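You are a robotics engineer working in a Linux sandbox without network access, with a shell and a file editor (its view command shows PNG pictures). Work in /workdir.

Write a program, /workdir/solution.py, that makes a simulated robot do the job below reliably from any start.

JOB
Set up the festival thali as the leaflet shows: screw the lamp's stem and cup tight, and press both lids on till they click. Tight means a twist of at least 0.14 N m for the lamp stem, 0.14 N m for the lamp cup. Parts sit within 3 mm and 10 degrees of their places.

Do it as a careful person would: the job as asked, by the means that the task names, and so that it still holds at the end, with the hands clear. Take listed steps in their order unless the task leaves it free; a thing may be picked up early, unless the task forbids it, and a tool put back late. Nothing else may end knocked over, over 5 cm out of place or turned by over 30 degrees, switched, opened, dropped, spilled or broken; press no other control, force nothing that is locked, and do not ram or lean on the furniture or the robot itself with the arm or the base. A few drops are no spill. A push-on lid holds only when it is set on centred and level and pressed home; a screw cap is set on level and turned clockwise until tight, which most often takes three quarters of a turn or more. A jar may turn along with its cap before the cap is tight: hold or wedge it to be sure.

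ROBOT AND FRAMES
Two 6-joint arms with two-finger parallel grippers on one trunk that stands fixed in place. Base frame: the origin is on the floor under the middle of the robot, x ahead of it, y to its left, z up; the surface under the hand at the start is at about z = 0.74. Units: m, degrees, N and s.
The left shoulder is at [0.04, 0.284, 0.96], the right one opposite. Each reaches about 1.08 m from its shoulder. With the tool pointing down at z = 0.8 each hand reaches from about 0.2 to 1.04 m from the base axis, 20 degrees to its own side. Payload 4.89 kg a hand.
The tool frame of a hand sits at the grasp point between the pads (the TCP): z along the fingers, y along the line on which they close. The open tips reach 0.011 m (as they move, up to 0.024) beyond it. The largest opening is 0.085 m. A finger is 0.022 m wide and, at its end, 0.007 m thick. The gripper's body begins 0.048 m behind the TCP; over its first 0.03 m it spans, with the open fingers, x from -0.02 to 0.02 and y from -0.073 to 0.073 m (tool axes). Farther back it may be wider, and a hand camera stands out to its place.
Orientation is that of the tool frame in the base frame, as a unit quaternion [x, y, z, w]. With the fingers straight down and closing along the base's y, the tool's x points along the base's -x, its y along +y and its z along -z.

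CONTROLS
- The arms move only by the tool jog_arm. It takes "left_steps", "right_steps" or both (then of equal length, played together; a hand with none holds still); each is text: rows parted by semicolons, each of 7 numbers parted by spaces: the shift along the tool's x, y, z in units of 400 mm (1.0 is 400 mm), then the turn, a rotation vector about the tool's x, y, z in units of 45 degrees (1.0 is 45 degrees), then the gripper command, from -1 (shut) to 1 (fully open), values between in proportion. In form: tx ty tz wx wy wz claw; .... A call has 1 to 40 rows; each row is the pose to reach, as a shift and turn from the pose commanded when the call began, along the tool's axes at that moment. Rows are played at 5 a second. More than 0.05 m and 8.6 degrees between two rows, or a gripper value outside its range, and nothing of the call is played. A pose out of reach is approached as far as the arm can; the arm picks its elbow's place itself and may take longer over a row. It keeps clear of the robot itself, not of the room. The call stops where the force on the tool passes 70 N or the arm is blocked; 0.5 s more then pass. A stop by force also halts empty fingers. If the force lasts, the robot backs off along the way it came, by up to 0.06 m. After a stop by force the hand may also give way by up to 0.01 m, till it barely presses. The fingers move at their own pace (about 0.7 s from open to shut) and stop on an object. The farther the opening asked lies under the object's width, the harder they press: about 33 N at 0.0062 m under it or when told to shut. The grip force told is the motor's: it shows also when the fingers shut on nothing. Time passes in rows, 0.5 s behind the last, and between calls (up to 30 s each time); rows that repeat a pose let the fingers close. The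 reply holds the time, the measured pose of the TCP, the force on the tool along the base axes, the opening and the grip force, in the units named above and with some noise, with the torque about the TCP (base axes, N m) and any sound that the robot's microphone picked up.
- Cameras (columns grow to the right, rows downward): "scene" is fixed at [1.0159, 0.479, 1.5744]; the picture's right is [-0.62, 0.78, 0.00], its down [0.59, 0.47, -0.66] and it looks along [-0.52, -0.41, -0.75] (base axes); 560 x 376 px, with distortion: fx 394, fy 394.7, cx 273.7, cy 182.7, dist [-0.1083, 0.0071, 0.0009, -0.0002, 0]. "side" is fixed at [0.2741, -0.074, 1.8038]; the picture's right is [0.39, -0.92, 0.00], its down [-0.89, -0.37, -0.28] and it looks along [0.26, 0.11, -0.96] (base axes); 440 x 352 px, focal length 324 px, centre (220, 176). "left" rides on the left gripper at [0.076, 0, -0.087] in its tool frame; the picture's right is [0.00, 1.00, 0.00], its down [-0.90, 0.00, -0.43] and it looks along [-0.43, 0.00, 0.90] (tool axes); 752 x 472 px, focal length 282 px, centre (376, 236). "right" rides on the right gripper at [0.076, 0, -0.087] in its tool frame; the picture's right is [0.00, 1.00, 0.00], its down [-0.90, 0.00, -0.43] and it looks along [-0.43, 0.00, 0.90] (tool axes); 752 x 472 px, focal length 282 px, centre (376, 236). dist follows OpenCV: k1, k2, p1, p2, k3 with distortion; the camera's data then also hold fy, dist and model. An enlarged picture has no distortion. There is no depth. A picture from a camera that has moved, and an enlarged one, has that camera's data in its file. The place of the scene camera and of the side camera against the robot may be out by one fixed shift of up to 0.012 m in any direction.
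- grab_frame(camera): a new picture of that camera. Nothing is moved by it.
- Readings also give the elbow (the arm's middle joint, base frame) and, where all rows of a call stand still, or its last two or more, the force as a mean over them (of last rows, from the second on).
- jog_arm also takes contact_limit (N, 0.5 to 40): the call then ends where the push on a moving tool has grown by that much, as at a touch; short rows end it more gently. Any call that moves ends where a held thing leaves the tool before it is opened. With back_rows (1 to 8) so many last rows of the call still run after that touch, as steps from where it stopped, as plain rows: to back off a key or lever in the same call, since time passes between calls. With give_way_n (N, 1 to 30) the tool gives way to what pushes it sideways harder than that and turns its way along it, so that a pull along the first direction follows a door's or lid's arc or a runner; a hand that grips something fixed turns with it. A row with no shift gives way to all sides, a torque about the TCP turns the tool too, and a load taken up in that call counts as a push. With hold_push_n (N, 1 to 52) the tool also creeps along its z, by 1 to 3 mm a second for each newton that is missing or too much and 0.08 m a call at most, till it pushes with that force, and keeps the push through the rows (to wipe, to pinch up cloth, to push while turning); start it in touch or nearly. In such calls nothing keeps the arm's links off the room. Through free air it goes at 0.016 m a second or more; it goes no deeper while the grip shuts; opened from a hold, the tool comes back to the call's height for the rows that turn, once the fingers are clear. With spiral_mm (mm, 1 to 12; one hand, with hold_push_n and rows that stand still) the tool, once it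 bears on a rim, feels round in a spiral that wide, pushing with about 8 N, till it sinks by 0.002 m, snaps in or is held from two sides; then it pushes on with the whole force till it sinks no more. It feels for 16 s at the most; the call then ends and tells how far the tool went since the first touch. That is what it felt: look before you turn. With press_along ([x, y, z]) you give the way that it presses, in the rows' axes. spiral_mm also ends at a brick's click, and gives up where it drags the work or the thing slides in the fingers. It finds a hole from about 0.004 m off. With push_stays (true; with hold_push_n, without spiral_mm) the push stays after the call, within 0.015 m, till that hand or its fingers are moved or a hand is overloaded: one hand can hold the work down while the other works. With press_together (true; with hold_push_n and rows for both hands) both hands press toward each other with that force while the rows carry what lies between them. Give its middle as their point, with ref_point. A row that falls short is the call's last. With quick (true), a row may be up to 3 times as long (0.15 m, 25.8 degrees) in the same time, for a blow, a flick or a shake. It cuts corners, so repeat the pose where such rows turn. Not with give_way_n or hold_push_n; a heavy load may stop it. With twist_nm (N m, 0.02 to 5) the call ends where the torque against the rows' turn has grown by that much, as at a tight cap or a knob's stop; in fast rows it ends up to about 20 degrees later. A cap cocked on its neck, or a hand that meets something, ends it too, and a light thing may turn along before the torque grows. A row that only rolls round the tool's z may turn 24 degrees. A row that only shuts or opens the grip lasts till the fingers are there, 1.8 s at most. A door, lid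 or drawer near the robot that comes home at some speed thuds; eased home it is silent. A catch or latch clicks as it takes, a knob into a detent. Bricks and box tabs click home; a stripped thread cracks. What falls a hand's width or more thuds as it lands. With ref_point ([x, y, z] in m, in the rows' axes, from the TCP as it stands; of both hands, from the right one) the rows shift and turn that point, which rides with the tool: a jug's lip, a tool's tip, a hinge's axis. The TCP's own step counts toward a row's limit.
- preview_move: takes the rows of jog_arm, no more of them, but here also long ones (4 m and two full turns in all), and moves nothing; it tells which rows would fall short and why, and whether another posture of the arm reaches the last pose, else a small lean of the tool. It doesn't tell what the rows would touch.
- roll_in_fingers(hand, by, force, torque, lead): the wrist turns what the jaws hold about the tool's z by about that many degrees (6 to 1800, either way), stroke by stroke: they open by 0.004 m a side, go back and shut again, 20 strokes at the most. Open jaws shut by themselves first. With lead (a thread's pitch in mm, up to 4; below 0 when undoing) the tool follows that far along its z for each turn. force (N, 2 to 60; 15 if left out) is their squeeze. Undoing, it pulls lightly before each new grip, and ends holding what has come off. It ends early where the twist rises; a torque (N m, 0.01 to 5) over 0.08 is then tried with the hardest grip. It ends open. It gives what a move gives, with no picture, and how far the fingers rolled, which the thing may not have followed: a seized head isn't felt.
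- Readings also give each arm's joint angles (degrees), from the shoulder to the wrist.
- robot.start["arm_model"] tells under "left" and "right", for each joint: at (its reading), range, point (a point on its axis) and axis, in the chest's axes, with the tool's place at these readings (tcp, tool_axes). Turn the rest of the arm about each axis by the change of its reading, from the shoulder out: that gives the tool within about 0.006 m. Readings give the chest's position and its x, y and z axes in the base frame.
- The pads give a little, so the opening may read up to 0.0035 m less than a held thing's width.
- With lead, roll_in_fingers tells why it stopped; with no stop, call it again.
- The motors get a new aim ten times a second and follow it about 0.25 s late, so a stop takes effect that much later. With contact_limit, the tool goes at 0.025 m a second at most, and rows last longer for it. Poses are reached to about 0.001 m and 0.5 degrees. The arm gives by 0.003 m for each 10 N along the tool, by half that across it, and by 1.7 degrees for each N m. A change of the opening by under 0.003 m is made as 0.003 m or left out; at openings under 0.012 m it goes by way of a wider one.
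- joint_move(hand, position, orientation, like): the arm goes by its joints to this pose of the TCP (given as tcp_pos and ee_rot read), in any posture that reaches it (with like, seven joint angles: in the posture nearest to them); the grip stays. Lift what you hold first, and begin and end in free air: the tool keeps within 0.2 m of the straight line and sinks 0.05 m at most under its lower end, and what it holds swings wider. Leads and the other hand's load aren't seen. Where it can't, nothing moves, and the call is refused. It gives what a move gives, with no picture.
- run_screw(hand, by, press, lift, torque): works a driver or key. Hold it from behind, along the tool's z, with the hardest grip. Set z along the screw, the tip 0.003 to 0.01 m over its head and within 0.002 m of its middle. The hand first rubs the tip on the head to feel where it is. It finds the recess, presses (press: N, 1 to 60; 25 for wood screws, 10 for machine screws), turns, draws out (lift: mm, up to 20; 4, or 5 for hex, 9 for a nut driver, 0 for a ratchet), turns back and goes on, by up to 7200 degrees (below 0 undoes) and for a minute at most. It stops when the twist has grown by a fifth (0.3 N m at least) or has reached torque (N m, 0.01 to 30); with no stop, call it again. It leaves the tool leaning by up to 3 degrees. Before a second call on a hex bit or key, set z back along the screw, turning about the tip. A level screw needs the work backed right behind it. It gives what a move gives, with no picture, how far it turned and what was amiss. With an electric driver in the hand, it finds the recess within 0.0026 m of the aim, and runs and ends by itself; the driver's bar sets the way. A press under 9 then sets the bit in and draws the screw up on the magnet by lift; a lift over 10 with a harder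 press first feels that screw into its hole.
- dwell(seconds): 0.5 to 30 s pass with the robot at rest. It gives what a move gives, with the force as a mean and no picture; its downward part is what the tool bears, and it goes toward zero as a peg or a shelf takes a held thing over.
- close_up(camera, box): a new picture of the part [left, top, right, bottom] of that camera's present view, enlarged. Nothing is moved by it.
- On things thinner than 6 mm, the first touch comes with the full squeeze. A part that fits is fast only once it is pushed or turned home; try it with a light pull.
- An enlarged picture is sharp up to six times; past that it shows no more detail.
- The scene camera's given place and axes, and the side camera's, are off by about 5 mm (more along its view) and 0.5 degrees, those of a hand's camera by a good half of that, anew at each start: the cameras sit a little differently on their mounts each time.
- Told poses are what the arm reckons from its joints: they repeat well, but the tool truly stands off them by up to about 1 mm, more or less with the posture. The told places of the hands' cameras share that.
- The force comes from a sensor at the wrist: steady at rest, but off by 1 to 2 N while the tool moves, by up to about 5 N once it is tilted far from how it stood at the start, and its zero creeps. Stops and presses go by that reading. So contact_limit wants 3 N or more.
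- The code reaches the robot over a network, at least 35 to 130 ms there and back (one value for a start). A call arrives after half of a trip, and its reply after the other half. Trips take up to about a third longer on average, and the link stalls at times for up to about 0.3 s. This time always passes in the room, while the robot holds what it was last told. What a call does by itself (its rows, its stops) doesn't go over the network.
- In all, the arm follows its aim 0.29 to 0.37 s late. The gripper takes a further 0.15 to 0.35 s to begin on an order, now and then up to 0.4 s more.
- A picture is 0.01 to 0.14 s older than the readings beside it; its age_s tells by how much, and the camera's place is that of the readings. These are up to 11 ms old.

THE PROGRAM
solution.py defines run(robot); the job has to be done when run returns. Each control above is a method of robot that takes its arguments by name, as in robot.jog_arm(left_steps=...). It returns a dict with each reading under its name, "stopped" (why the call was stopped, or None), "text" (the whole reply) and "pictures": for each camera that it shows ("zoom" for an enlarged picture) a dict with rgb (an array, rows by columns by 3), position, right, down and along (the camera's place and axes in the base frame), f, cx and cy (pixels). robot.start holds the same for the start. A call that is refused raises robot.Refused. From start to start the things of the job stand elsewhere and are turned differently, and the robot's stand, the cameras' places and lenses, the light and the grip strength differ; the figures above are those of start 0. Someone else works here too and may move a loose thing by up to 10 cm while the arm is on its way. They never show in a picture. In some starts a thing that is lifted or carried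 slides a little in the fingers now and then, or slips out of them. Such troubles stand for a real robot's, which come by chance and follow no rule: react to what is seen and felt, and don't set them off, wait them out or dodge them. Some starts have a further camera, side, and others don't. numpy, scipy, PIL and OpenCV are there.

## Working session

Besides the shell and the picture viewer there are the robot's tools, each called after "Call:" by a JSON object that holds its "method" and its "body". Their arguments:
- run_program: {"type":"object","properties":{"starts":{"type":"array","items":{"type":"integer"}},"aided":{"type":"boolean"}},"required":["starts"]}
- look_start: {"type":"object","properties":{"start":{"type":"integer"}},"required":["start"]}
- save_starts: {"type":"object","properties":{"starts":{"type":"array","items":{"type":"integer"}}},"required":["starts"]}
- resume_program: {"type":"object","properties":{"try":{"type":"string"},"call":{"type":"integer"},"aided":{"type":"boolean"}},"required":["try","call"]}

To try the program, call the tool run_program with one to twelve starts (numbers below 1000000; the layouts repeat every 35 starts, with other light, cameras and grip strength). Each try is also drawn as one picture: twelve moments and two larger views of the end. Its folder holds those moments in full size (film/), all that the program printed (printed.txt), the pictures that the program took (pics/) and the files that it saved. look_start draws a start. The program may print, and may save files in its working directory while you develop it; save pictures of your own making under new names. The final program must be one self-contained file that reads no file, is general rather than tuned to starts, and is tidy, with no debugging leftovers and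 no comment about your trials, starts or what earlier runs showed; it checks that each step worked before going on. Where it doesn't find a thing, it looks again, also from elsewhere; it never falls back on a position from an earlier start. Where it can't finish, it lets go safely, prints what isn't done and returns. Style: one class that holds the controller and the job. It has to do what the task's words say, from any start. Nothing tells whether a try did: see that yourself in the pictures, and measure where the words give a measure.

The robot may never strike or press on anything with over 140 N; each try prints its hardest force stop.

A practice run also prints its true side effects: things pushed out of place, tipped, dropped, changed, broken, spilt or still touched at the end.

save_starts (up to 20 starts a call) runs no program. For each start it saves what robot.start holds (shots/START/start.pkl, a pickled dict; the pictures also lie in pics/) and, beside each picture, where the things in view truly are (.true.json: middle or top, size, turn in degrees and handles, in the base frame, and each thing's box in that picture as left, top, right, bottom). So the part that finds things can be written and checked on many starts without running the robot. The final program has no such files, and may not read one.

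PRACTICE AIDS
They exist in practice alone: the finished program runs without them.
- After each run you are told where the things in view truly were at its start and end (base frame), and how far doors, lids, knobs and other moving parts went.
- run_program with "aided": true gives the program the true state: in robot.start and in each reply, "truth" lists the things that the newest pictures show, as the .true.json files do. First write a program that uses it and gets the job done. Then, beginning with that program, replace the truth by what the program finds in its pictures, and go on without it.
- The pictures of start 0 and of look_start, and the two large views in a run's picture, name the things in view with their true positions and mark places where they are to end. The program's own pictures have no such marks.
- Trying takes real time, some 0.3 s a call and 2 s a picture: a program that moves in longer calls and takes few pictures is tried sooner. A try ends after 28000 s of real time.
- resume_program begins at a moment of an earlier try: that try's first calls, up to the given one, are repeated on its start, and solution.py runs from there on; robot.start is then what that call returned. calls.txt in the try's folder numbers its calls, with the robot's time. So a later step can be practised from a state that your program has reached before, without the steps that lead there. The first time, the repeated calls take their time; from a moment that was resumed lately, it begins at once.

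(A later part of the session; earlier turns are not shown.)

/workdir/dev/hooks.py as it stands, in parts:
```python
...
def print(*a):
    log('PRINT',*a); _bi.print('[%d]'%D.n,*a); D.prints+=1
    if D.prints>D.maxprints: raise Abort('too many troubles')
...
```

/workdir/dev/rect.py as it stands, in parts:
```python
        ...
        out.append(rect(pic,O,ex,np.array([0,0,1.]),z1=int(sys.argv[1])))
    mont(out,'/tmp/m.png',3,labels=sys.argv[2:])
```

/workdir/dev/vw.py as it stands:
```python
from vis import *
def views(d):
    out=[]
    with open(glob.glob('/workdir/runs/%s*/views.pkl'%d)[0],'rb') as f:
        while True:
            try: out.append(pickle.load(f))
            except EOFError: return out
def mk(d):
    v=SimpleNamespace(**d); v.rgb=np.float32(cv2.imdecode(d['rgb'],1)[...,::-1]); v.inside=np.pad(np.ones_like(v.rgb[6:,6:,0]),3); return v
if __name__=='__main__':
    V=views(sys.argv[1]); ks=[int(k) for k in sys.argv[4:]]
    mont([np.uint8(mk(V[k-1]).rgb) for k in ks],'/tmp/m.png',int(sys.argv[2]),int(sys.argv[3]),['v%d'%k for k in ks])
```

Call:
{"method": "run_program", "body": {"starts": [141,144,146,148,151,153,155,158,161,165,170,174]}}

```text
start 141: the program ran to its end; ended at 1377 s after 696 calls; force stops 0; side effects: none; picture: runs/040_start141/film.png
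truly, at the start (base frame, m): tea light middle [0.344, -0.167, 0.748], turned -53.0 degrees; powder pot middle [0.56, -0.386, 0.765], turned -46.0 degrees; rice pot middle [0.704, 0.245, 0.76], turned -150.0 degrees; copper urn middle [0.654, -0.241, 0.778], turned 77.0 degrees; leaf crown middle [0.442, 0.242, 0.771], turned -91.0 degrees; model coconut middle [0.53, -0.489, 0.766], turned 17.0 degrees; hand bell middle [0.494, -0.215, 0.787], turned 46.0 degrees; sweet bowl middle [0.553, 0.376, 0.759], turned 105.0 degrees; laddoo sweet middle [0.683, -0.391, 0.767], turned 159.0 degrees; lamp stem middle [0.53, 0.246, 0.764], turned 13.0 degrees; lamp cup middle [0.39, 0.395, 0.75], turned -114.0 degrees; powder pot lid middle [0.679, 0.315, 0.762], turned 87.0 degrees; rice pot lid middle [0.465, -0.384, 0.762], turned -61.0 degrees; thali plate middle [0.535, -0.03, 0.757], turned -90.0 degrees; green project board middle [0.525, -0.03, 0.744], turned -90.0 degrees; thali leaflet middle [0.852, -0.097, 0.873], turned -86.0 degrees
truly, at the end (base frame, m): tea light middle [0.446, -0.031, 0.826], turned -18.0 degrees; powder pot middle [0.49, 0.045, 0.77], turned -3.0 degrees; rice pot middle [0.49, -0.104, 0.77], turned 26.0 degrees; copper urn middle [0.619, -0.029, 0.783], turned 86.0 degrees; leaf crown middle [0.619, -0.032, 0.826], turned -89.0 degrees; model coconut middle [0.62, -0.029, 0.841], turned 54.0 degrees; hand bell middle [0.575, 0.045, 0.792], turned 82.0 degrees; sweet bowl middle [0.576, -0.104, 0.765], turned 154.0 degrees; laddoo sweet middle [0.575, -0.103, 0.777], turned 174.0 degrees; lamp stem middle [0.446, -0.03, 0.784], turned 123.0 degrees; lamp cup middle [0.446, -0.03, 0.816], turned 130.0 degrees; powder pot lid middle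 [0.49, 0.045, 0.793], turned 62.0 degrees; rice pot lid middle [0.49, -0.104, 0.793], turned -34.0 degrees
rice pot: it has moved
The thali is set up.

start 144: the program ran to its end; ended at 1437 s after 713 calls; force stops 0; side effects: none; picture: runs/040_start144/film.png
truly, at the start (base frame, m): tea light middle [0.448, -0.059, 0.753], turned 99.0 degrees; powder pot middle [0.559, -0.372, 0.765], turned -62.0 degrees; rice pot middle [0.801, 0.241, 0.761], turned -162.0 degrees; copper urn middle [0.808, -0.374, 0.769], turned -128.0 degrees; leaf crown middle [0.697, 0.346, 0.771], turned 135.0 degrees; model coconut middle [0.618, -0.242, 0.775], turned 146.0 degrees; hand bell middle [0.589, -0.463, 0.778], turned 6.0 degrees; sweet bowl middle [0.454, 0.353, 0.757], turned 149.0 degrees; laddoo sweet middle [0.655, -0.359, 0.767], turned 158.0 degrees; lamp stem middle [0.553, 0.348, 0.764], turned -51.0 degrees; lamp cup middle [0.448, 0.107, 0.752], turned -107.0 degrees; powder pot lid middle [0.58, 0.235, 0.762], turned 115.0 degrees; rice pot lid middle [0.458, -0.396, 0.76], turned -7.0 degrees; thali plate middle [0.635, -0.03, 0.757], turned -90.0 degrees; green project board middle [0.625, -0.03, 0.744], turned -90.0 degrees; thali leaflet middle [0.93, -0.061, 0.873], turned -91.0 degrees
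truly, at the end (base frame, m): tea light middle [0.548, -0.03, 0.826], turned 131.0 degrees; powder pot middle [0.591, 0.045, 0.77], turned -31.0 degrees; rice pot middle [0.59, -0.105, 0.77], turned 126.0 degrees; copper urn middle [0.72, -0.03, 0.783], turned -127.0 degrees; leaf crown middle [0.718, -0.028, 0.826], turned 125.0 degrees; model coconut middle [0.719, -0.031, 0.841], turned -175.0 degrees; hand bell middle [0.677, 0.044, 0.792], turned 41.0 degrees; sweet bowl middle [0.676, -0.105, 0.765], turned 117.0 degrees; laddoo sweet middle [0.677, -0.105, 0.777], turned 172.0 degrees; lamp stem middle [0.547, -0.03, 0.784], turned -144.0 degrees; lamp cup middle [0.547, -0.03, 0.816], turned -127.0 degrees; powder pot lid middle [0.591, 0.045, 0.793], turned 95.0 degrees; rice pot lid middle [0.59, -0.105, 0.793], turned 17.0 degrees
rice pot: it has moved
The thali is set up.

start 146: the program ran to its end; ended at 1325 s after 691 calls; force stops 0; side effects: none; picture: runs/040_start146/film.png
truly, at the start (base frame, m): tea light middle [0.518, -0.159, 0.757], turned 148.0 degrees; powder pot middle [0.645, -0.394, 0.756], turned 94.0 degrees; rice pot middle [0.498, 0.155, 0.761], turned 105.0 degrees; copper urn middle [0.627, -0.147, 0.778], turned 47.0 degrees; leaf crown middle [0.74, 0.355, 0.771], turned 45.0 degrees; model coconut middle [0.779, -0.281, 0.775], turned 169.0 degrees; hand bell middle [0.71, -0.122, 0.787], turned 118.0 degrees; sweet bowl middle [0.649, 0.332, 0.76], turned -7.0 degrees; laddoo sweet middle [0.705, -0.265, 0.767], turned 102.0 degrees; lamp stem middle [0.824, 0.426, 0.764], turned 48.0 degrees; lamp cup middle [0.553, 0.268, 0.758], turned -108.0 degrees; powder pot lid middle [0.525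, 0.472, 0.759], turned 101.0 degrees; rice pot lid middle [0.878, -0.178, 0.753], turned 89.0 degrees; thali plate middle [0.685, 0.07, 0.757], turned -90.0 degrees; green project board middle [0.675, 0.07, 0.744], turned -90.0 degrees; thali leaflet middle [0.993, 0.093, 0.873], turned -93.0 degrees
truly, at the end (base frame, m): tea light middle [0.599, 0.07, 0.826], turned 176.0 degrees; powder pot middle [0.641, 0.145, 0.77], turned 131.0 degrees; rice pot middle [0.641, -0.004, 0.77], turned 75.0 degrees; copper urn middle [0.77, 0.071, 0.783], turned 45.0 degrees; leaf crown middle [0.772, 0.073, 0.826], turned 54.0 degrees; model coconut middle [0.77, 0.07, 0.841], turned -154.0 degrees; hand bell middle [0.728, 0.145, 0.792], turned 145.0 degrees; sweet bowl middle [0.727, -0.004, 0.765], turned -17.0 degrees; laddoo sweet middle [0.728, -0.004, 0.777], turned 130.0 degrees; lamp stem middle [0.598, 0.07, 0.784], turned 44.0 degrees; lamp cup middle [0.598, 0.07, 0.816], turned -128.0 degrees; powder pot lid middle [0.641, 0.145, 0.793], turned 136.0 degrees; rice pot lid middle [0.641, -0.004, 0.793], turned 104.0 degrees
powder lid: it slipped out of the fingers
powder lid: it is not where it was
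The thali is set up.

start 148: the program ran to its end; ended at 1352 s after 664 calls; force stops 0; side effects: none; picture: runs/040_start148/film.png
truly, at the start (base frame, m): tea light middle [0.585, -0.347, 0.748], turned -143.0 degrees; powder pot middle [0.476, -0.209, 0.765], turned 169.0 degrees; rice pot middle [0.729, 0.5, 0.765], turned 104.0 degrees; copper urn middle [0.715, -0.085, 0.778], turned -90.0 degrees; leaf crown middle [0.464, 0.358, 0.771], turned -176.0 degrees; model coconut middle [0.74, -0.16, 0.775], turned 5.0 degrees; hand bell middle [0.714, -0.269, 0.787], turned 80.0 degrees; sweet bowl middle [0.498, 0.569, 0.751], turned -121.0 degrees; laddoo sweet middle [0.591, -0.133, 0.767], turned -58.0 degrees; lamp stem middle [0.803, 0.453, 0.758], turned 21.0 degrees; lamp cup middle [0.55, 0.345, 0.758], turned 107.0 degrees; powder pot lid middle [0.496, 0.464, 0.762], turned -170.0 degrees; rice pot lid middle [0.604, -0.268, 0.762], turned 6.0 degrees; thali plate middle [0.635, 0.12, 0.757], turned -90.0 degrees; green project board middle [0.625, 0.12, 0.744], turned -90.0 degrees; thali leaflet middle [0.956, 0.111, 0.873], turned -106.0 degrees
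truly, at the end (base frame, m): tea light middle [0.548, 0.122, 0.826], turned -107.0 degrees; powder pot middle [0.592, 0.195, 0.77], turned -146.0 degrees; rice pot middle [0.591, 0.045, 0.77], turned 87.0 degrees; copper urn middle [0.721, 0.12, 0.783], turned -39.0 degrees; leaf crown middle [0.718, 0.12, 0.826], turned -162.0 degrees; model coconut middle [0.721, 0.121, 0.841], turned 43.0 degrees; hand bell middle [0.678, 0.195, 0.792], turned 121.0 degrees; sweet bowl middle [0.677, 0.045, 0.765], turned -128.0 degrees; laddoo sweet middle [0.675, 0.046, 0.777], turned -27.0 degrees; lamp stem middle [0.548, 0.121, 0.784], turned 33.0 degrees; lamp cup middle [0.548, 0.121, 0.816], turned 96.0 degrees; powder pot lid middle [0.592, 0.195, 0.793], turned 179.0 degrees; rice pot lid middle [0.591, 0.045, 0.793], turned 34.0 degrees
The thali is set up.

start 151: the program ran to its end; ended at 1369 s after 696 calls; force stops 0; side effects: none; picture: runs/040_start151/film.png
truly, at the start (base frame, m): tea light middle [0.599, -0.208, 0.757], turned -26.0 degrees; powder pot middle [0.502, -0.325, 0.765], turned 116.0 degrees; rice pot middle [0.698, 0.326, 0.761], turned 41.0 degrees; copper urn middle [0.61, -0.32, 0.778], turned 43.0 degrees; leaf crown middle [0.621, 0.423, 0.771], turned -145.0 degrees; model coconut middle [0.523, -0.244, 0.775], turned -170.0 degrees; hand bell middle [0.736, -0.231, 0.778], turned 148.0 degrees; sweet bowl middle [0.525, 0.27, 0.76], turned -90.0 degrees; laddoo sweet middle [0.349, -0.061, 0.758], turned -170.0 degrees; lamp stem middle [0.4, 0.352, 0.764], turned -103.0 degrees; lamp cup middle [0.67, 0.252, 0.758], turned 164.0 degrees; powder pot lid middle [0.449, 0.457, 0.762], turned 135.0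 degrees; rice pot lid middle [0.491, -0.133, 0.762], turned 98.0 degrees; thali plate middle [0.535, 0.07, 0.757], turned -90.0 degrees; green project board middle [0.525, 0.07, 0.744], turned -90.0 degrees; thali leaflet middle [0.839, 0.03, 0.873], turned -87.0 degrees
truly, at the end (base frame, m): tea light middle [0.445, 0.069, 0.826], turned 13.0 degrees; powder pot middle [0.488, 0.144, 0.77], turned 163.0 degrees; rice pot middle [0.489, -0.005, 0.77], turned 17.0 degrees; copper urn middle [0.618, 0.07, 0.783], turned 102.0 degrees; leaf crown middle [0.616, 0.072, 0.826], turned 126.0 degrees; model coconut middle [0.618, 0.07, 0.841], turned -133.0 degrees; hand bell middle [0.575, 0.144, 0.792], turned -169.0 degrees; sweet bowl middle [0.576, -0.005, 0.765], turned -120.0 degrees; laddoo sweet middle [0.575, -0.005, 0.777], turned -148.0 degrees; lamp stem middle [0.446, 0.069, 0.784], turned -176.0 degrees; lamp cup middle [0.446, 0.069, 0.816], turned 150.0 degrees; powder pot lid middle [0.488, 0.144, 0.793], turned 124.0 degrees; rice pot lid middle [0.489, -0.005, 0.793], turned 128.0 degrees
crown: it slipped out of the fingers
The thali is set up.

start 153: the program ran to its end; ended at 1388 s after 716 calls; force stops 0; side effects: none; picture: runs/040_start153/film.png
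truly, at the start (base frame, m): tea light middle [0.661, -0.395, 0.753], turned -40.0 degrees; powder pot middle [0.735, -0.158, 0.765], turned -101.0 degrees; rice pot middle [0.855, 0.209, 0.765], turned 12.0 degrees; copper urn middle [0.844, -0.375, 0.778], turned 28.0 degrees; leaf crown middle [0.882, 0.29, 0.771], turned -29.0 degrees; model coconut middle [0.926, -0.165, 0.757], turned 96.0 degrees; hand bell middle [0.626, -0.299, 0.787], turned 14.0 degrees; sweet bowl middle [0.63, 0.371, 0.76], turned -72.0 degrees; laddoo sweet middle [0.75, -0.467, 0.758], turned -109.0 degrees; lamp stem middle [0.842, 0.385, 0.764], turned 147.0 degrees; lamp cup middle [0.777, 0.229, 0.758], turned 45.0 degrees; powder pot lid middle [0.708, 0.407, 0.762], turned 142.0 degrees; rice pot lid middle [0.709, -0.294, 0.762], turned -147.0 degrees; thali plate middle [0.735, 0.02, 0.757], turned -90.0 degrees; green project board middle [0.725, 0.02, 0.744], turned -90.0 degrees
truly, at the end (base frame, m): tea light middle [0.647, 0.02, 0.826], turned -102.0 degrees; powder pot middle [0.691, 0.095, 0.77], turned -123.0 degrees; rice pot middle [0.689, -0.055, 0.77], turned -19.0 degrees; copper urn middle [0.819, 0.018, 0.783], turned 28.0 degrees; leaf crown middle [0.821, 0.017, 0.826], turned -18.0 degrees; model coconut middle [0.819, 0.018, 0.841], turned 150.0 degrees; hand bell middle [0.777, 0.094, 0.792], turned 48.0 degrees; sweet bowl middle [0.774, -0.056, 0.765], turned -98.0 degrees; laddoo sweet middle [0.775, -0.056, 0.777], turned -87.0 degrees; lamp stem middle [0.646, 0.021, 0.784], turned 69.0 degrees; lamp cup middle [0.646, 0.021, 0.816], turned 20.0 degrees; powder pot lid middle [0.691, 0.095, 0.793], turned 127.0 degrees; rice pot lid middle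 [0.689, -0.055, 0.793], turned -129.0 degrees
The thali is set up.

start 155: the program ran to its end; ended at 1513 s after 766 calls; force stops 0; side effects: none; picture: runs/040_start155/film.png
truly, at the start (base frame, m): tea light middle [0.812, -0.329, 0.757], turned 79.0 degrees; powder pot middle [0.695, -0.234, 0.765], turned -69.0 degrees; rice pot middle [0.786, 0.294, 0.765], turned 2.0 degrees; copper urn middle [0.67, -0.161, 0.778], turned -174.0 degrees; leaf crown middle [0.868, 0.421, 0.771], turned 49.0 degrees; model coconut middle [0.552, -0.043, 0.766], turned 23.0 degrees; hand bell middle [0.61, -0.295, 0.787], turned -135.0 degrees; sweet bowl middle [0.714, 0.475, 0.759], turned 153.0 degrees; laddoo sweet middle [0.726, -0.328, 0.767], turned 52.0 degrees; lamp stem middle [0.869, 0.336, 0.764], turned 17.0 degrees; lamp cup middle [0.577, 0.301, 0.758], turned 140.0 degrees; powder pot lid middle [0.568, 0.441, 0.762], turned -23.0 degrees; rice pot lid middle [0.566, -0.216, 0.762], turned -178.0 degrees; thali plate middle [0.735, 0.07, 0.757], turned -90.0 degrees; green project board middle [0.725, 0.07, 0.744], turned -90.0 degrees
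truly, at the end (base frame, m): tea light middle [0.649, 0.07, 0.826], turned 104.0 degrees; powder pot middle [0.691, 0.145, 0.77], turned -4.0 degrees; rice pot middle [0.691, -0.004, 0.77], turned -20.0 degrees; copper urn middle [0.821, 0.07, 0.783], turned 166.0 degrees; leaf crown middle [0.822, 0.072, 0.826], turned 54.0 degrees; model coconut middle [0.821, 0.07, 0.841], turned 26.0 degrees; hand bell middle [0.777, 0.144, 0.792], turned 127.0 degrees; sweet bowl middle [0.778, -0.005, 0.765], turned -143.0 degrees; laddoo sweet middle [0.778, -0.004, 0.777], turned 77.0 degrees; lamp stem middle [0.648, 0.07, 0.784], turned 134.0 degrees; lamp cup middle [0.648, 0.07, 0.816], turned 126.0 degrees; powder pot lid middle [0.691, 0.145, 0.793], turned -43.0 degrees; rice pot lid middle [0.691, -0.004, 0.793], turned -157.0 degrees
bell: it has slid in the fingers
bell: it has slid in the fingers
The thali is set up.

start 158: the program ran to its end; ended at 1444 s after 695 calls; force stops 0; side effects: none; picture: runs/040_start158/film.png
truly, at the start (base frame, m): tea light middle [0.445, -0.236, 0.748], turned -64.0 degrees; powder pot middle [0.474, -0.371, 0.765], turned 120.0 degrees; rice pot middle [0.646, 0.275, 0.765], turned -40.0 degrees; copper urn middle [0.527, -0.165, 0.778], turned -87.0 degrees; leaf crown middle [0.781, 0.282, 0.771], turned 157.0 degrees; model coconut middle [0.725, -0.241, 0.775], turned -10.0 degrees; hand bell middle [0.774, -0.321, 0.787], turned 157.0 degrees; sweet bowl middle [0.453, 0.345, 0.757], turned -173.0 degrees; laddoo sweet middle [0.701, -0.427, 0.758], turned 140.0 degrees; lamp stem middle [0.691, 0.516, 0.755], turned 162.0 degrees; lamp cup middle [0.546, 0.259, 0.758], turned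 -121.0 degrees; powder pot lid middle [0.464, 0.43, 0.758], turned -149.0 degrees; rice pot lid middle [0.659, -0.335, 0.762], turned -94.0 degrees; thali plate middle [0.635, 0.02, 0.757], turned -90.0 degrees; green project board middle [0.625, 0.02, 0.744], turned -90.0 degrees; thali leaflet middle [0.92, -0.024, 0.873], turned -85.0 degrees
truly, at the end (base frame, m): tea light middle [0.547, 0.016, 0.826], turned -27.0 degrees; powder pot middle [0.588, 0.091, 0.77], turned 157.0 degrees; rice pot middle [0.589, -0.058, 0.77], turned -63.0 degrees; copper urn middle [0.717, 0.02, 0.783], turned -80.0 degrees; leaf crown middle [0.715, 0.022, 0.826], turned 127.0 degrees; model coconut middle [0.717, 0.02, 0.841], turned 28.0 degrees; hand bell middle [0.674, 0.093, 0.792], turned -172.0 degrees; sweet bowl middle [0.676, -0.056, 0.765], turned 170.0 degrees; laddoo sweet middle [0.676, -0.056, 0.777], turned 161.0 degrees; lamp stem middle [0.546, 0.016, 0.784], turned 12.0 degrees; lamp cup middle [0.546, 0.016, 0.816], turned 144.0 degrees; powder pot lid middle [0.588, 0.091, 0.793], turned -108.0 degrees; rice pot lid middle [0.589, -0.058, 0.793], turned -68.0 degrees
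cup: it has moved
The thali is set up.

start 161: the program ran to its end; ended at 1475 s after 714 calls; force stops 0; side effects: none; picture: runs/040_start161/film.png
truly, at the start (base frame, m): tea light middle [0.52, -0.074, 0.757], turned 26.0 degrees; powder pot middle [0.673, -0.23, 0.765], turned -67.0 degrees; rice pot middle [0.793, 0.31, 0.765], turned -45.0 degrees; copper urn middle [0.747, -0.264, 0.778], turned 164.0 degrees; leaf crown middle [0.7, 0.376, 0.771], turned 150.0 degrees; model coconut middle [0.825, -0.134, 0.775], turned -99.0 degrees; hand bell middle [0.748, -0.12, 0.787], turned -133.0 degrees; sweet bowl middle [0.75, 0.492, 0.76], turned 58.0 degrees; laddoo sweet middle [0.584, -0.349, 0.758], turned -6.0 degrees; lamp stem middle [0.586, 0.394, 0.764], turned -113.0 degrees; lamp cup middle [0.718, 0.601, 0.75], turned 68.0 degrees; powder pot lid middle [0.825, 0.469, 0.762], turned -96.0 degrees; rice pot lid middle [0.651, -0.144, 0.762], turned -160.0 degrees; thali plate middle [0.685, 0.12, 0.757], turned -90.0 degrees; green project board middle [0.675, 0.12, 0.744], turned -90.0 degrees
truly, at the end (base frame, m): tea light middle [0.597, 0.12, 0.826], turned 54.0 degrees; powder pot middle [0.642, 0.194, 0.77], turned -36.0 degrees; rice pot middle [0.639, 0.044, 0.77], turned -70.0 degrees; copper urn middle [0.77, 0.116, 0.783], turned -142.0 degrees; leaf crown middle [0.768, 0.118, 0.826], turned 125.0 degrees; model coconut middle [0.77, 0.116, 0.841], turned -101.0 degrees; hand bell middle [0.728, 0.192, 0.792], turned -135.0 degrees; sweet bowl middle [0.726, 0.043, 0.765], turned 34.0 degrees; laddoo sweet middle [0.726, 0.042, 0.777], turned 21.0 degrees; lamp stem middle [0.598, 0.119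, 0.784], turned 16.0 degrees; lamp cup middle [0.598, 0.119, 0.816], turned 50.0 degrees; powder pot lid middle [0.642, 0.194, 0.793], turned -107.0 degrees; rice pot lid middle [0.639, 0.044, 0.793], turned -123.0 degrees
The thali is set up.

start 165: the program ran to its end; ended at 1405 s after 677 calls; force stops 0; side effects: none; picture: runs/040_start165/film.png
truly, at the start (base frame, m): tea light middle [0.5, -0.386, 0.753], turned -129.0 degrees; powder pot middle [0.733, -0.295, 0.765], turned -126.0 degrees; rice pot middle [0.519, 0.378, 0.765], turned -12.0 degrees; copper urn middle [0.579, -0.441, 0.769], turned 101.0 degrees; leaf crown middle [0.683, 0.265, 0.771], turned 82.0 degrees; model coconut middle [0.663, -0.348, 0.775], turned -8.0 degrees; hand bell middle [0.496, -0.194, 0.782], turned 74.0 degrees; sweet bowl middle [0.753, 0.393, 0.76], turned 54.0 degrees; laddoo sweet middle [0.598, -0.346, 0.767], turned 26.0 degrees; lamp stem middle [0.501, 0.461, 0.755], turned 121.0 degrees; lamp cup middle [0.596, 0.278, 0.758], turned -67.0 degrees; powder pot lid middle [0.712, 0.493, 0.753], turned 77.0 degrees; rice pot lid middle [0.821, -0.335, 0.762], turned -44.0 degrees; thali plate middle [0.685, 0.02, 0.757], turned -90.0 degrees; green project board middle [0.675, 0.02, 0.744], turned -90.0 degrees
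truly, at the end (base frame, m): tea light middle [0.599, 0.02, 0.826], turned -116.0 degrees; powder pot middle [0.642, 0.095, 0.77], turned -92.0 degrees; rice pot middle [0.642, -0.055, 0.77], turned -42.0 degrees; copper urn middle [0.772, 0.02, 0.783], turned 94.0 degrees; leaf crown middle [0.773, 0.023, 0.826], turned 53.0 degrees; model coconut middle [0.772, 0.021, 0.841], turned 26.0 degrees; hand bell middle [0.728, 0.094, 0.792], turned 106.0 degrees; sweet bowl middle [0.728, -0.055, 0.765], turned 23.0 degrees; laddoo sweet middle [0.728, -0.056, 0.777], turned 43.0 degrees; lamp stem middle [0.599, 0.021, 0.784], turned 161.0 degrees; lamp cup middle [0.599, 0.021, 0.816], turned -91.0 degrees; powder pot lid middle [0.642, 0.095, 0.793], turned 65.0 degrees; rice pot lid middle [0.642, -0.055, 0.793], turned -19.0 degrees
The thali is set up.

start 170: the program ran to its end; ended at 1397 s after 705 calls; force stops 0; side effects: none; picture: runs/040_start170/film.png
truly, at the start (base frame, m): tea light middle [0.585, -0.139, 0.757], turned -20.0 degrees; powder pot middle [0.803, -0.242, 0.761], turned 158.0 degrees; rice pot middle [0.736, 0.296, 0.765], turned 132.0 degrees; copper urn middle [0.757, -0.142, 0.778], turned 140.0 degrees; leaf crown middle [0.741, 0.39, 0.771], turned 92.0 degrees; model coconut middle [0.656, -0.268, 0.775], turned 121.0 degrees; hand bell middle [0.474, -0.38, 0.778], turned -91.0 degrees; sweet bowl middle [0.627, 0.517, 0.751], turned -6.0 degrees; laddoo sweet middle [0.527, -0.223, 0.767], turned 127.0 degrees; lamp stem middle [0.618, 0.29, 0.764], turned 152.0 degrees; lamp cup middle [0.449, 0.265, 0.753], turned 34.0 degrees; powder pot lid middle [0.522, 0.455, 0.762], turned -58.0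 degrees; rice pot lid middle [0.455, -0.185, 0.759], turned 5.0 degrees; thali plate middle [0.635, 0.07, 0.757], turned -90.0 degrees; green project board middle [0.625, 0.07, 0.744], turned -90.0 degrees; thali leaflet middle [0.961, 0.104, 0.873], turned -83.0 degrees
truly, at the end (base frame, m): tea light middle [0.548, 0.072, 0.826], turned 21.0 degrees; powder pot middle [0.591, 0.146, 0.77], turned -162.0 degrees; rice pot middle [0.59, -0.004, 0.77], turned 102.0 degrees; copper urn middle [0.719, 0.069, 0.783], turned -165.0 degrees; leaf crown middle [0.721, 0.072, 0.826], turned 54.0 degrees; model coconut middle [0.719, 0.069, 0.841], turned 154.0 degrees; hand bell middle [0.678, 0.144, 0.792], turned -48.0 degrees; sweet bowl middle [0.675, -0.004, 0.765], turned -28.0 degrees; laddoo sweet middle [0.676, -0.004, 0.777], turned 156.0 degrees; lamp stem middle [0.548, 0.071, 0.784], turned 91.0 degrees; lamp cup middle [0.548, 0.071, 0.816], turned 27.0 degrees; powder pot lid middle [0.591, 0.146, 0.793], turned -78.0 degrees; rice pot lid middle [0.59, -0.004, 0.793], turned 36.0 degrees
crown: it slipped out of the fingers
The thali is set up.

start 174: the program ran to its end; ended at 1457 s after 767 calls; force stops 0; side effects: none; picture: runs/040_start174/film.png
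truly, at the start (base frame, m): tea light middle [0.559, -0.076, 0.757], turned -96.0 degrees; powder pot middle [0.401, -0.25, 0.761], turned -104.0 degrees; rice pot middle [0.68, 0.356, 0.765], turned 171.0 degrees; copper urn middle [0.657, -0.151, 0.778], turned 43.0 degrees; leaf crown middle [0.484, 0.581, 0.762], turned 34.0 degrees; model coconut middle [0.557, -0.211, 0.775], turned -87.0 degrees; hand bell middle [0.491, -0.343, 0.753], turned -47.0 degrees; sweet bowl middle [0.637, 0.571, 0.751], turned 179.0 degrees; laddoo sweet middle [0.478, -0.19, 0.767], turned -52.0 degrees; lamp stem middle [0.571, 0.299, 0.764], turned 1.0 degrees; lamp cup middle [0.731, 0.44, 0.758], turned 51.0 degrees; powder pot lid middle [0.405, 0.438, 0.759], turned -148.0 degrees; rice pot lid middle [0.641, -0.274, 0.762], turned 168.0 degrees; thali plate middle [0.585, 0.12, 0.757], turned -90.0 degrees; green project board middle [0.575, 0.12, 0.744], turned -90.0 degrees; thali leaflet middle [0.879, 0.068, 0.873], turned -97.0 degrees
truly, at the end (base frame, m): tea light middle [0.499, 0.119, 0.826], turned -56.0 degrees; powder pot middle [0.541, 0.193, 0.77], turned -62.0 degrees; rice pot middle [0.542, 0.044, 0.77], turned 153.0 degrees; copper urn middle [0.671, 0.12, 0.783], turned 96.0 degrees; leaf crown middle [0.674, 0.119, 0.826], turned -17.0 degrees; model coconut middle [0.671, 0.12, 0.841], turned -50.0 degrees; hand bell middle [0.627, 0.194, 0.792], turned 113.0 degrees; sweet bowl middle [0.629, 0.044, 0.765], turned 158.0 degrees; laddoo sweet middle [0.629, 0.045, 0.777], turned -14.0 degrees; lamp stem middle [0.499, 0.119, 0.784], turned -144.0 degrees; lamp cup middle [0.499, 0.119, 0.816], turned 89.0 degrees; powder pot lid middle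 [0.541, 0.193, 0.793], turned -129.0 degrees; rice pot lid middle [0.542, 0.044, 0.793], turned -156.0 degrees
laddoo: it has moved
powder lid: it slipped out of the fingers
The thali is set up.
```

```bash
cd /workdir && ls runs/040_start141 runs/040_start141/film; ls runs/040_start141/pics | tail -6; tail -5 runs/040_start141/calls.txt | cut -c1-200; cat dev/chk.py; df -h /workdir | tail -1
cat > /tmp/ends.txt <<'E'
141 446,-31,826 490,45,770 490,-104,770 619,-29,783 619,-32,826,-89 620,-29,841 575,45,792 576,-104,765 575,-103,777 446,-30,784 446,-30,816 490,45,793 490,-104,793 535,-30
144 548,-30,826 591,45,770 590,-105,770 720,-30,783 718,-28,826,125 719,-31,841 677,44,792 676,-105,765 677,-105,777 547,-30,784 547,-30,816 591,45,793 590,-105,793 635,-30
146 599,70,826 641,145,770 641,-4,770 770,71,783 772,73,826,54 770,70,841 728,145,792 727,-4,765 728,-4,777 598,70,784 598,70,816 641,145,793 641,-4,793 685,70
148 548,122,826 592,195,770 591,45,770 721,120,783 718,120,826,-162 721,121,841 678,195,792 677,45,765 675,46,777 548,121,784 548,121,816 592,195,793 591,45,793 635,120
151 445,69,826 488,144,770 489,-5,770 618,70,783 616,72,826,126 618,70,841 575,144,792 576,-5,765 575,-5,777 446,69,784 446,69,816 488,144,793 489,-5,793 535,70
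153 647,20,826 691,95,770 689,-55,770 819,18,783 821,17,826,-18 819,18,841 777,94,792 774,-56,765 775,-56,777 646,21,784 646,21,816 691,95,793 689,-55,793 735,20
155 649,70,826 691,145,770 691,-4,770 821,70,783 822,72,826,54 821,70,841 777,144,792 778,-5,765 778,-4,777 648,70,784 648,70,816 691,145,793 691,-4,793 735,70
158 547,16,826 588,91,770 589,-58,770 717,20,783 715,22,826,127 717,20,841 674,93,792 676,-56,765 676,-56,777 546,16,784 546,16,816 588,91,793 589,-58,793 635,20
161 597,120,826 642,194,770 639,44,770 770,116,783 768,118,826,125 770,116,841 728,192,792 726,43,765 726,42,777 598,119,784 598,119,816 642,194,793 639,44,793 685,120
165 599,20,826 642,95,770 642,-55,770 772,20,783 773,23,826,53 772,21,841 728,94,792 728,-55,765 728,-56,777 599,21,784 599,21,816 642,95,793 642,-55,793 685,20
170 548,72,826 591,146,770 590,-4,770 719,69,783 721,72,826,54 719,69,841 678,144,792 675,-4,765 676,-4,777 548,71,784 548,71,816 591,146,793 590,-4,793 635,70
174 499,119,826 541,193,770 542,44,770 671,120,783 674,119,826,-17 671,120,841 627,194,792 629,44,765 629,45,777 499,119,784 499,119,816 541,193,793 542,44,793 585,120
E
cat > dev/ends.py <<'E'
import sys,numpy as np
N=['tea','ppot','rpot','urn','crown','coco','bell','bowl','lad','stem','cup','plid','rlid']
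B=dict(tea=180,ppot=120,rpot=-120,urn=0,crown=0,coco=0,bell=60,bowl=-60,lad=-60,stem=180,cup=180,plid=120,rlid=-120)
Z=dict(tea=826,ppot=770,rpot=770,urn=783,crown=826,coco=841,bell=792,bowl=765,lad=777,stem=784,cup=816,plid=793,rlid=793)
for l in open(sys.argv[1]):
    w=l.split(); P={n:np.array(eval(t),float) for n,t in zip(N,w[1:])}; p0=complex(*eval(w[-1]))
    c={n:complex(*P[n][:2]) for n in N}; c['crown']-=2.7*np.exp(1j*np.radians(P['crown'][3]))
    ring=['ppot','rpot','urn','bell','bowl','stem']; m=np.mean([c[n] for n in ring])
    e={n:86*np.exp(1j*np.radians(B[n])) for n in N}; r=np.sum([(c[n]-m)*np.conj(e[n]) for n in ring]); r/=abs(r)
    off={n:abs(c[n]-m-r*e[n]) for n in N}; k=max(off,key=off.get); yaw=np.degrees(np.angle(r))
    print(w[0],'worst %s %.1f mm'%(k,off[k]),'dz',max(abs(P[n][2]-Z[n]) for n in N),'crown yaw %.0f'%((P['crown'][3]-yaw+90+36)%72-36),'plate moved %.1f mm %.1f deg'%(abs(m-p0),yaw),'lad-bowl %.1f'%abs(c['lad']-c['bowl']))
E
python3 dev/ends.py /tmp/ends.txt
```

```text
runs/040_start141:
calls.txt
film
film.png
pics
printed.txt
solution.py

runs/040_start141/film:
00_0s.png
01_40s.png
02_92s.png
03_137s.png
04_193s.png
05_327s.png
06_460s.png
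07_713s.png
08_835s.png
09_978s.png
10_1206s.png
11_1377s.png
751_zoom.json
751_zoom.png
753_zoom.json
753_zoom.png
755_zoom.json
755_zoom.png
692 1367.4 s jog_arm
693 1367.5 s close_up
694 1371.5 s jog_arm
695 1371.6 s close_up
696 1377.0 s jog_arm
"""true end state of aided runs, from the last views' truth"""
import sys,glob,os
sys.path.insert(0,'/workdir/dev')
from vw import *
PL={n:JOB[n] for n in JOB}
for d in sorted(sum([glob.glob('/workdir/runs/%s*'%a) for a in sys.argv[1:]],[])):
    V=views(os.path.basename(d)); T=V[-1]['truth']
    if not T: print(d,'no truth'); continue
    P=T['thali plate']; yaw=P['yaw']+90; c=np.array(P['centre']); bad=[]; worst=0
    for n,j in JOB.items():
        t=T[TN[n]]; home=c+0.086*heading(j.place+yaw); e=length((np.array(t['centre'])-home)[:2])*1e3
        if n!='crown': worst=max(worst,e)
        if t['tilt']>3 or e>(4.5 if n=='crown' else 2.4): bad.append((n,round(e,1),t['tilt']))
    print(os.path.basename(d),'plate yaw %.0f worst %.1f crown yaw %.0f'%(yaw,worst,nearest_zero(T['leaf crown']['yaw']-yaw+90,72)),bad)
/dev/vda        252G  4.3G   77G   6% /
141 worst tea 1.4 mm dz 0.0 crown yaw 1 plate moved 2.4 mm 0.2 deg lad-bowl 1.4
144 worst lad 0.8 mm dz 0.0 crown yaw -1 plate moved 1.5 mm -0.2 deg lad-bowl 1.0
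146 worst tea 1.0 mm dz 0.0 crown yaw -0 plate moved 1.0 mm 0.0 deg lad-bowl 1.0
148 worst lad 2.2 mm dz 0.0 crown yaw 0 plate moved 0.5 mm -0.3 deg lad-bowl 2.2
151 worst tea 1.0 mm dz 0.0 crown yaw -0 plate moved 3.0 mm 0.3 deg lad-bowl 1.0
153 worst tea 0.9 mm dz 0.0 crown yaw 1 plate moved 2.4 mm -0.9 deg lad-bowl 1.0
155 worst bowl 0.9 mm dz 0.0 crown yaw 0 plate moved 0.7 mm -0.0 deg lad-bowl 1.0
158 worst tea 1.3 mm dz 0.0 crown yaw 0 plate moved 4.1 mm 1.0 deg lad-bowl 0.0
161 worst tea 1.0 mm dz 0.0 crown yaw -0 plate moved 2.3 mm -1.0 deg lad-bowl 1.0
165 worst coco 1.5 mm dz 0.0 crown yaw -1 plate moved 0.2 mm -0.2 deg lad-bowl 1.0
170 worst bowl 0.9 mm dz 0.0 crown yaw 1 plate moved 1.5 mm -0.7 deg lad-bowl 1.0
174 worst bowl 1.0 mm dz 0.0 crown yaw 1 plate moved 1.0 mm 0.5 deg lad-bowl 1.0
```

View /workdir/runs/040_start174/film.png

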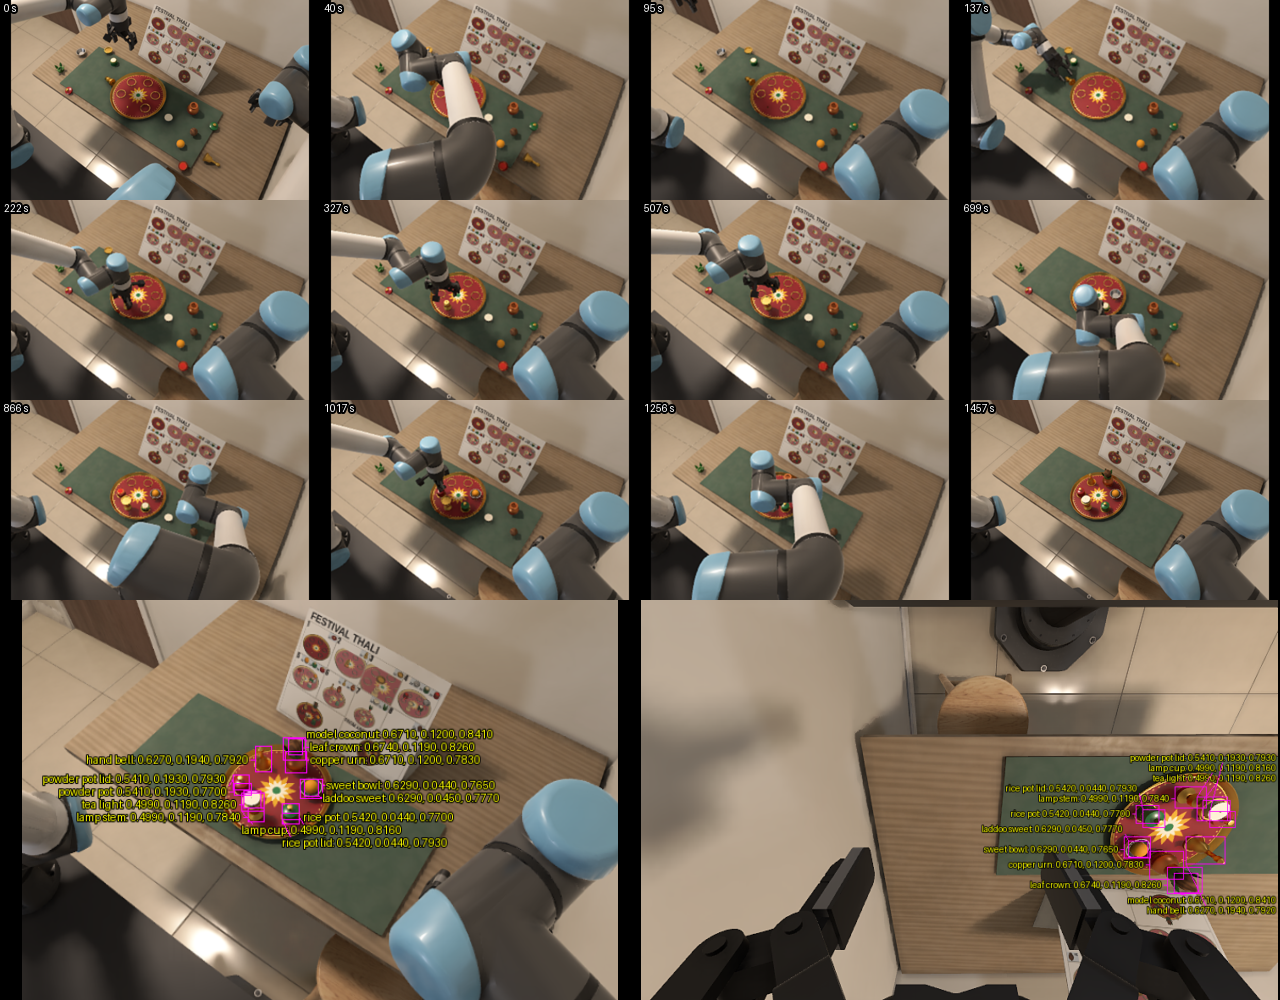

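```bash
cd /workdir && cat > dev/last.py <<'E'
import sys,glob,cv2,numpy as np,os
ims=[]
for d in sorted(glob.glob('/workdir/runs/%s_*'%sys.argv[1])):
    f=sorted(glob.glob(d+'/pics/*_zoom.png'),key=lambda p:int(os.path.basename(p).split('_')[0]))[-1]
    im=cv2.imread(f); h,w=im.shape[:2]; im=im[:, max(0,w//2-236):w//2+236]; im=cv2.resize(im,(472,472))
    cv2.putText(im,d.split('start')[1],(5,25),0,0.9,(255,255,255),2); ims.append(im)
while len(ims)%4: ims.append(ims[0]*0)
cv2.imwrite('/tmp/m.png',np.vstack([np.hstack(ims[i:i+4]) for i in range(0,len(ims),4)]))
E
python3 dev/last.py 040
```

```text
(no output)
```

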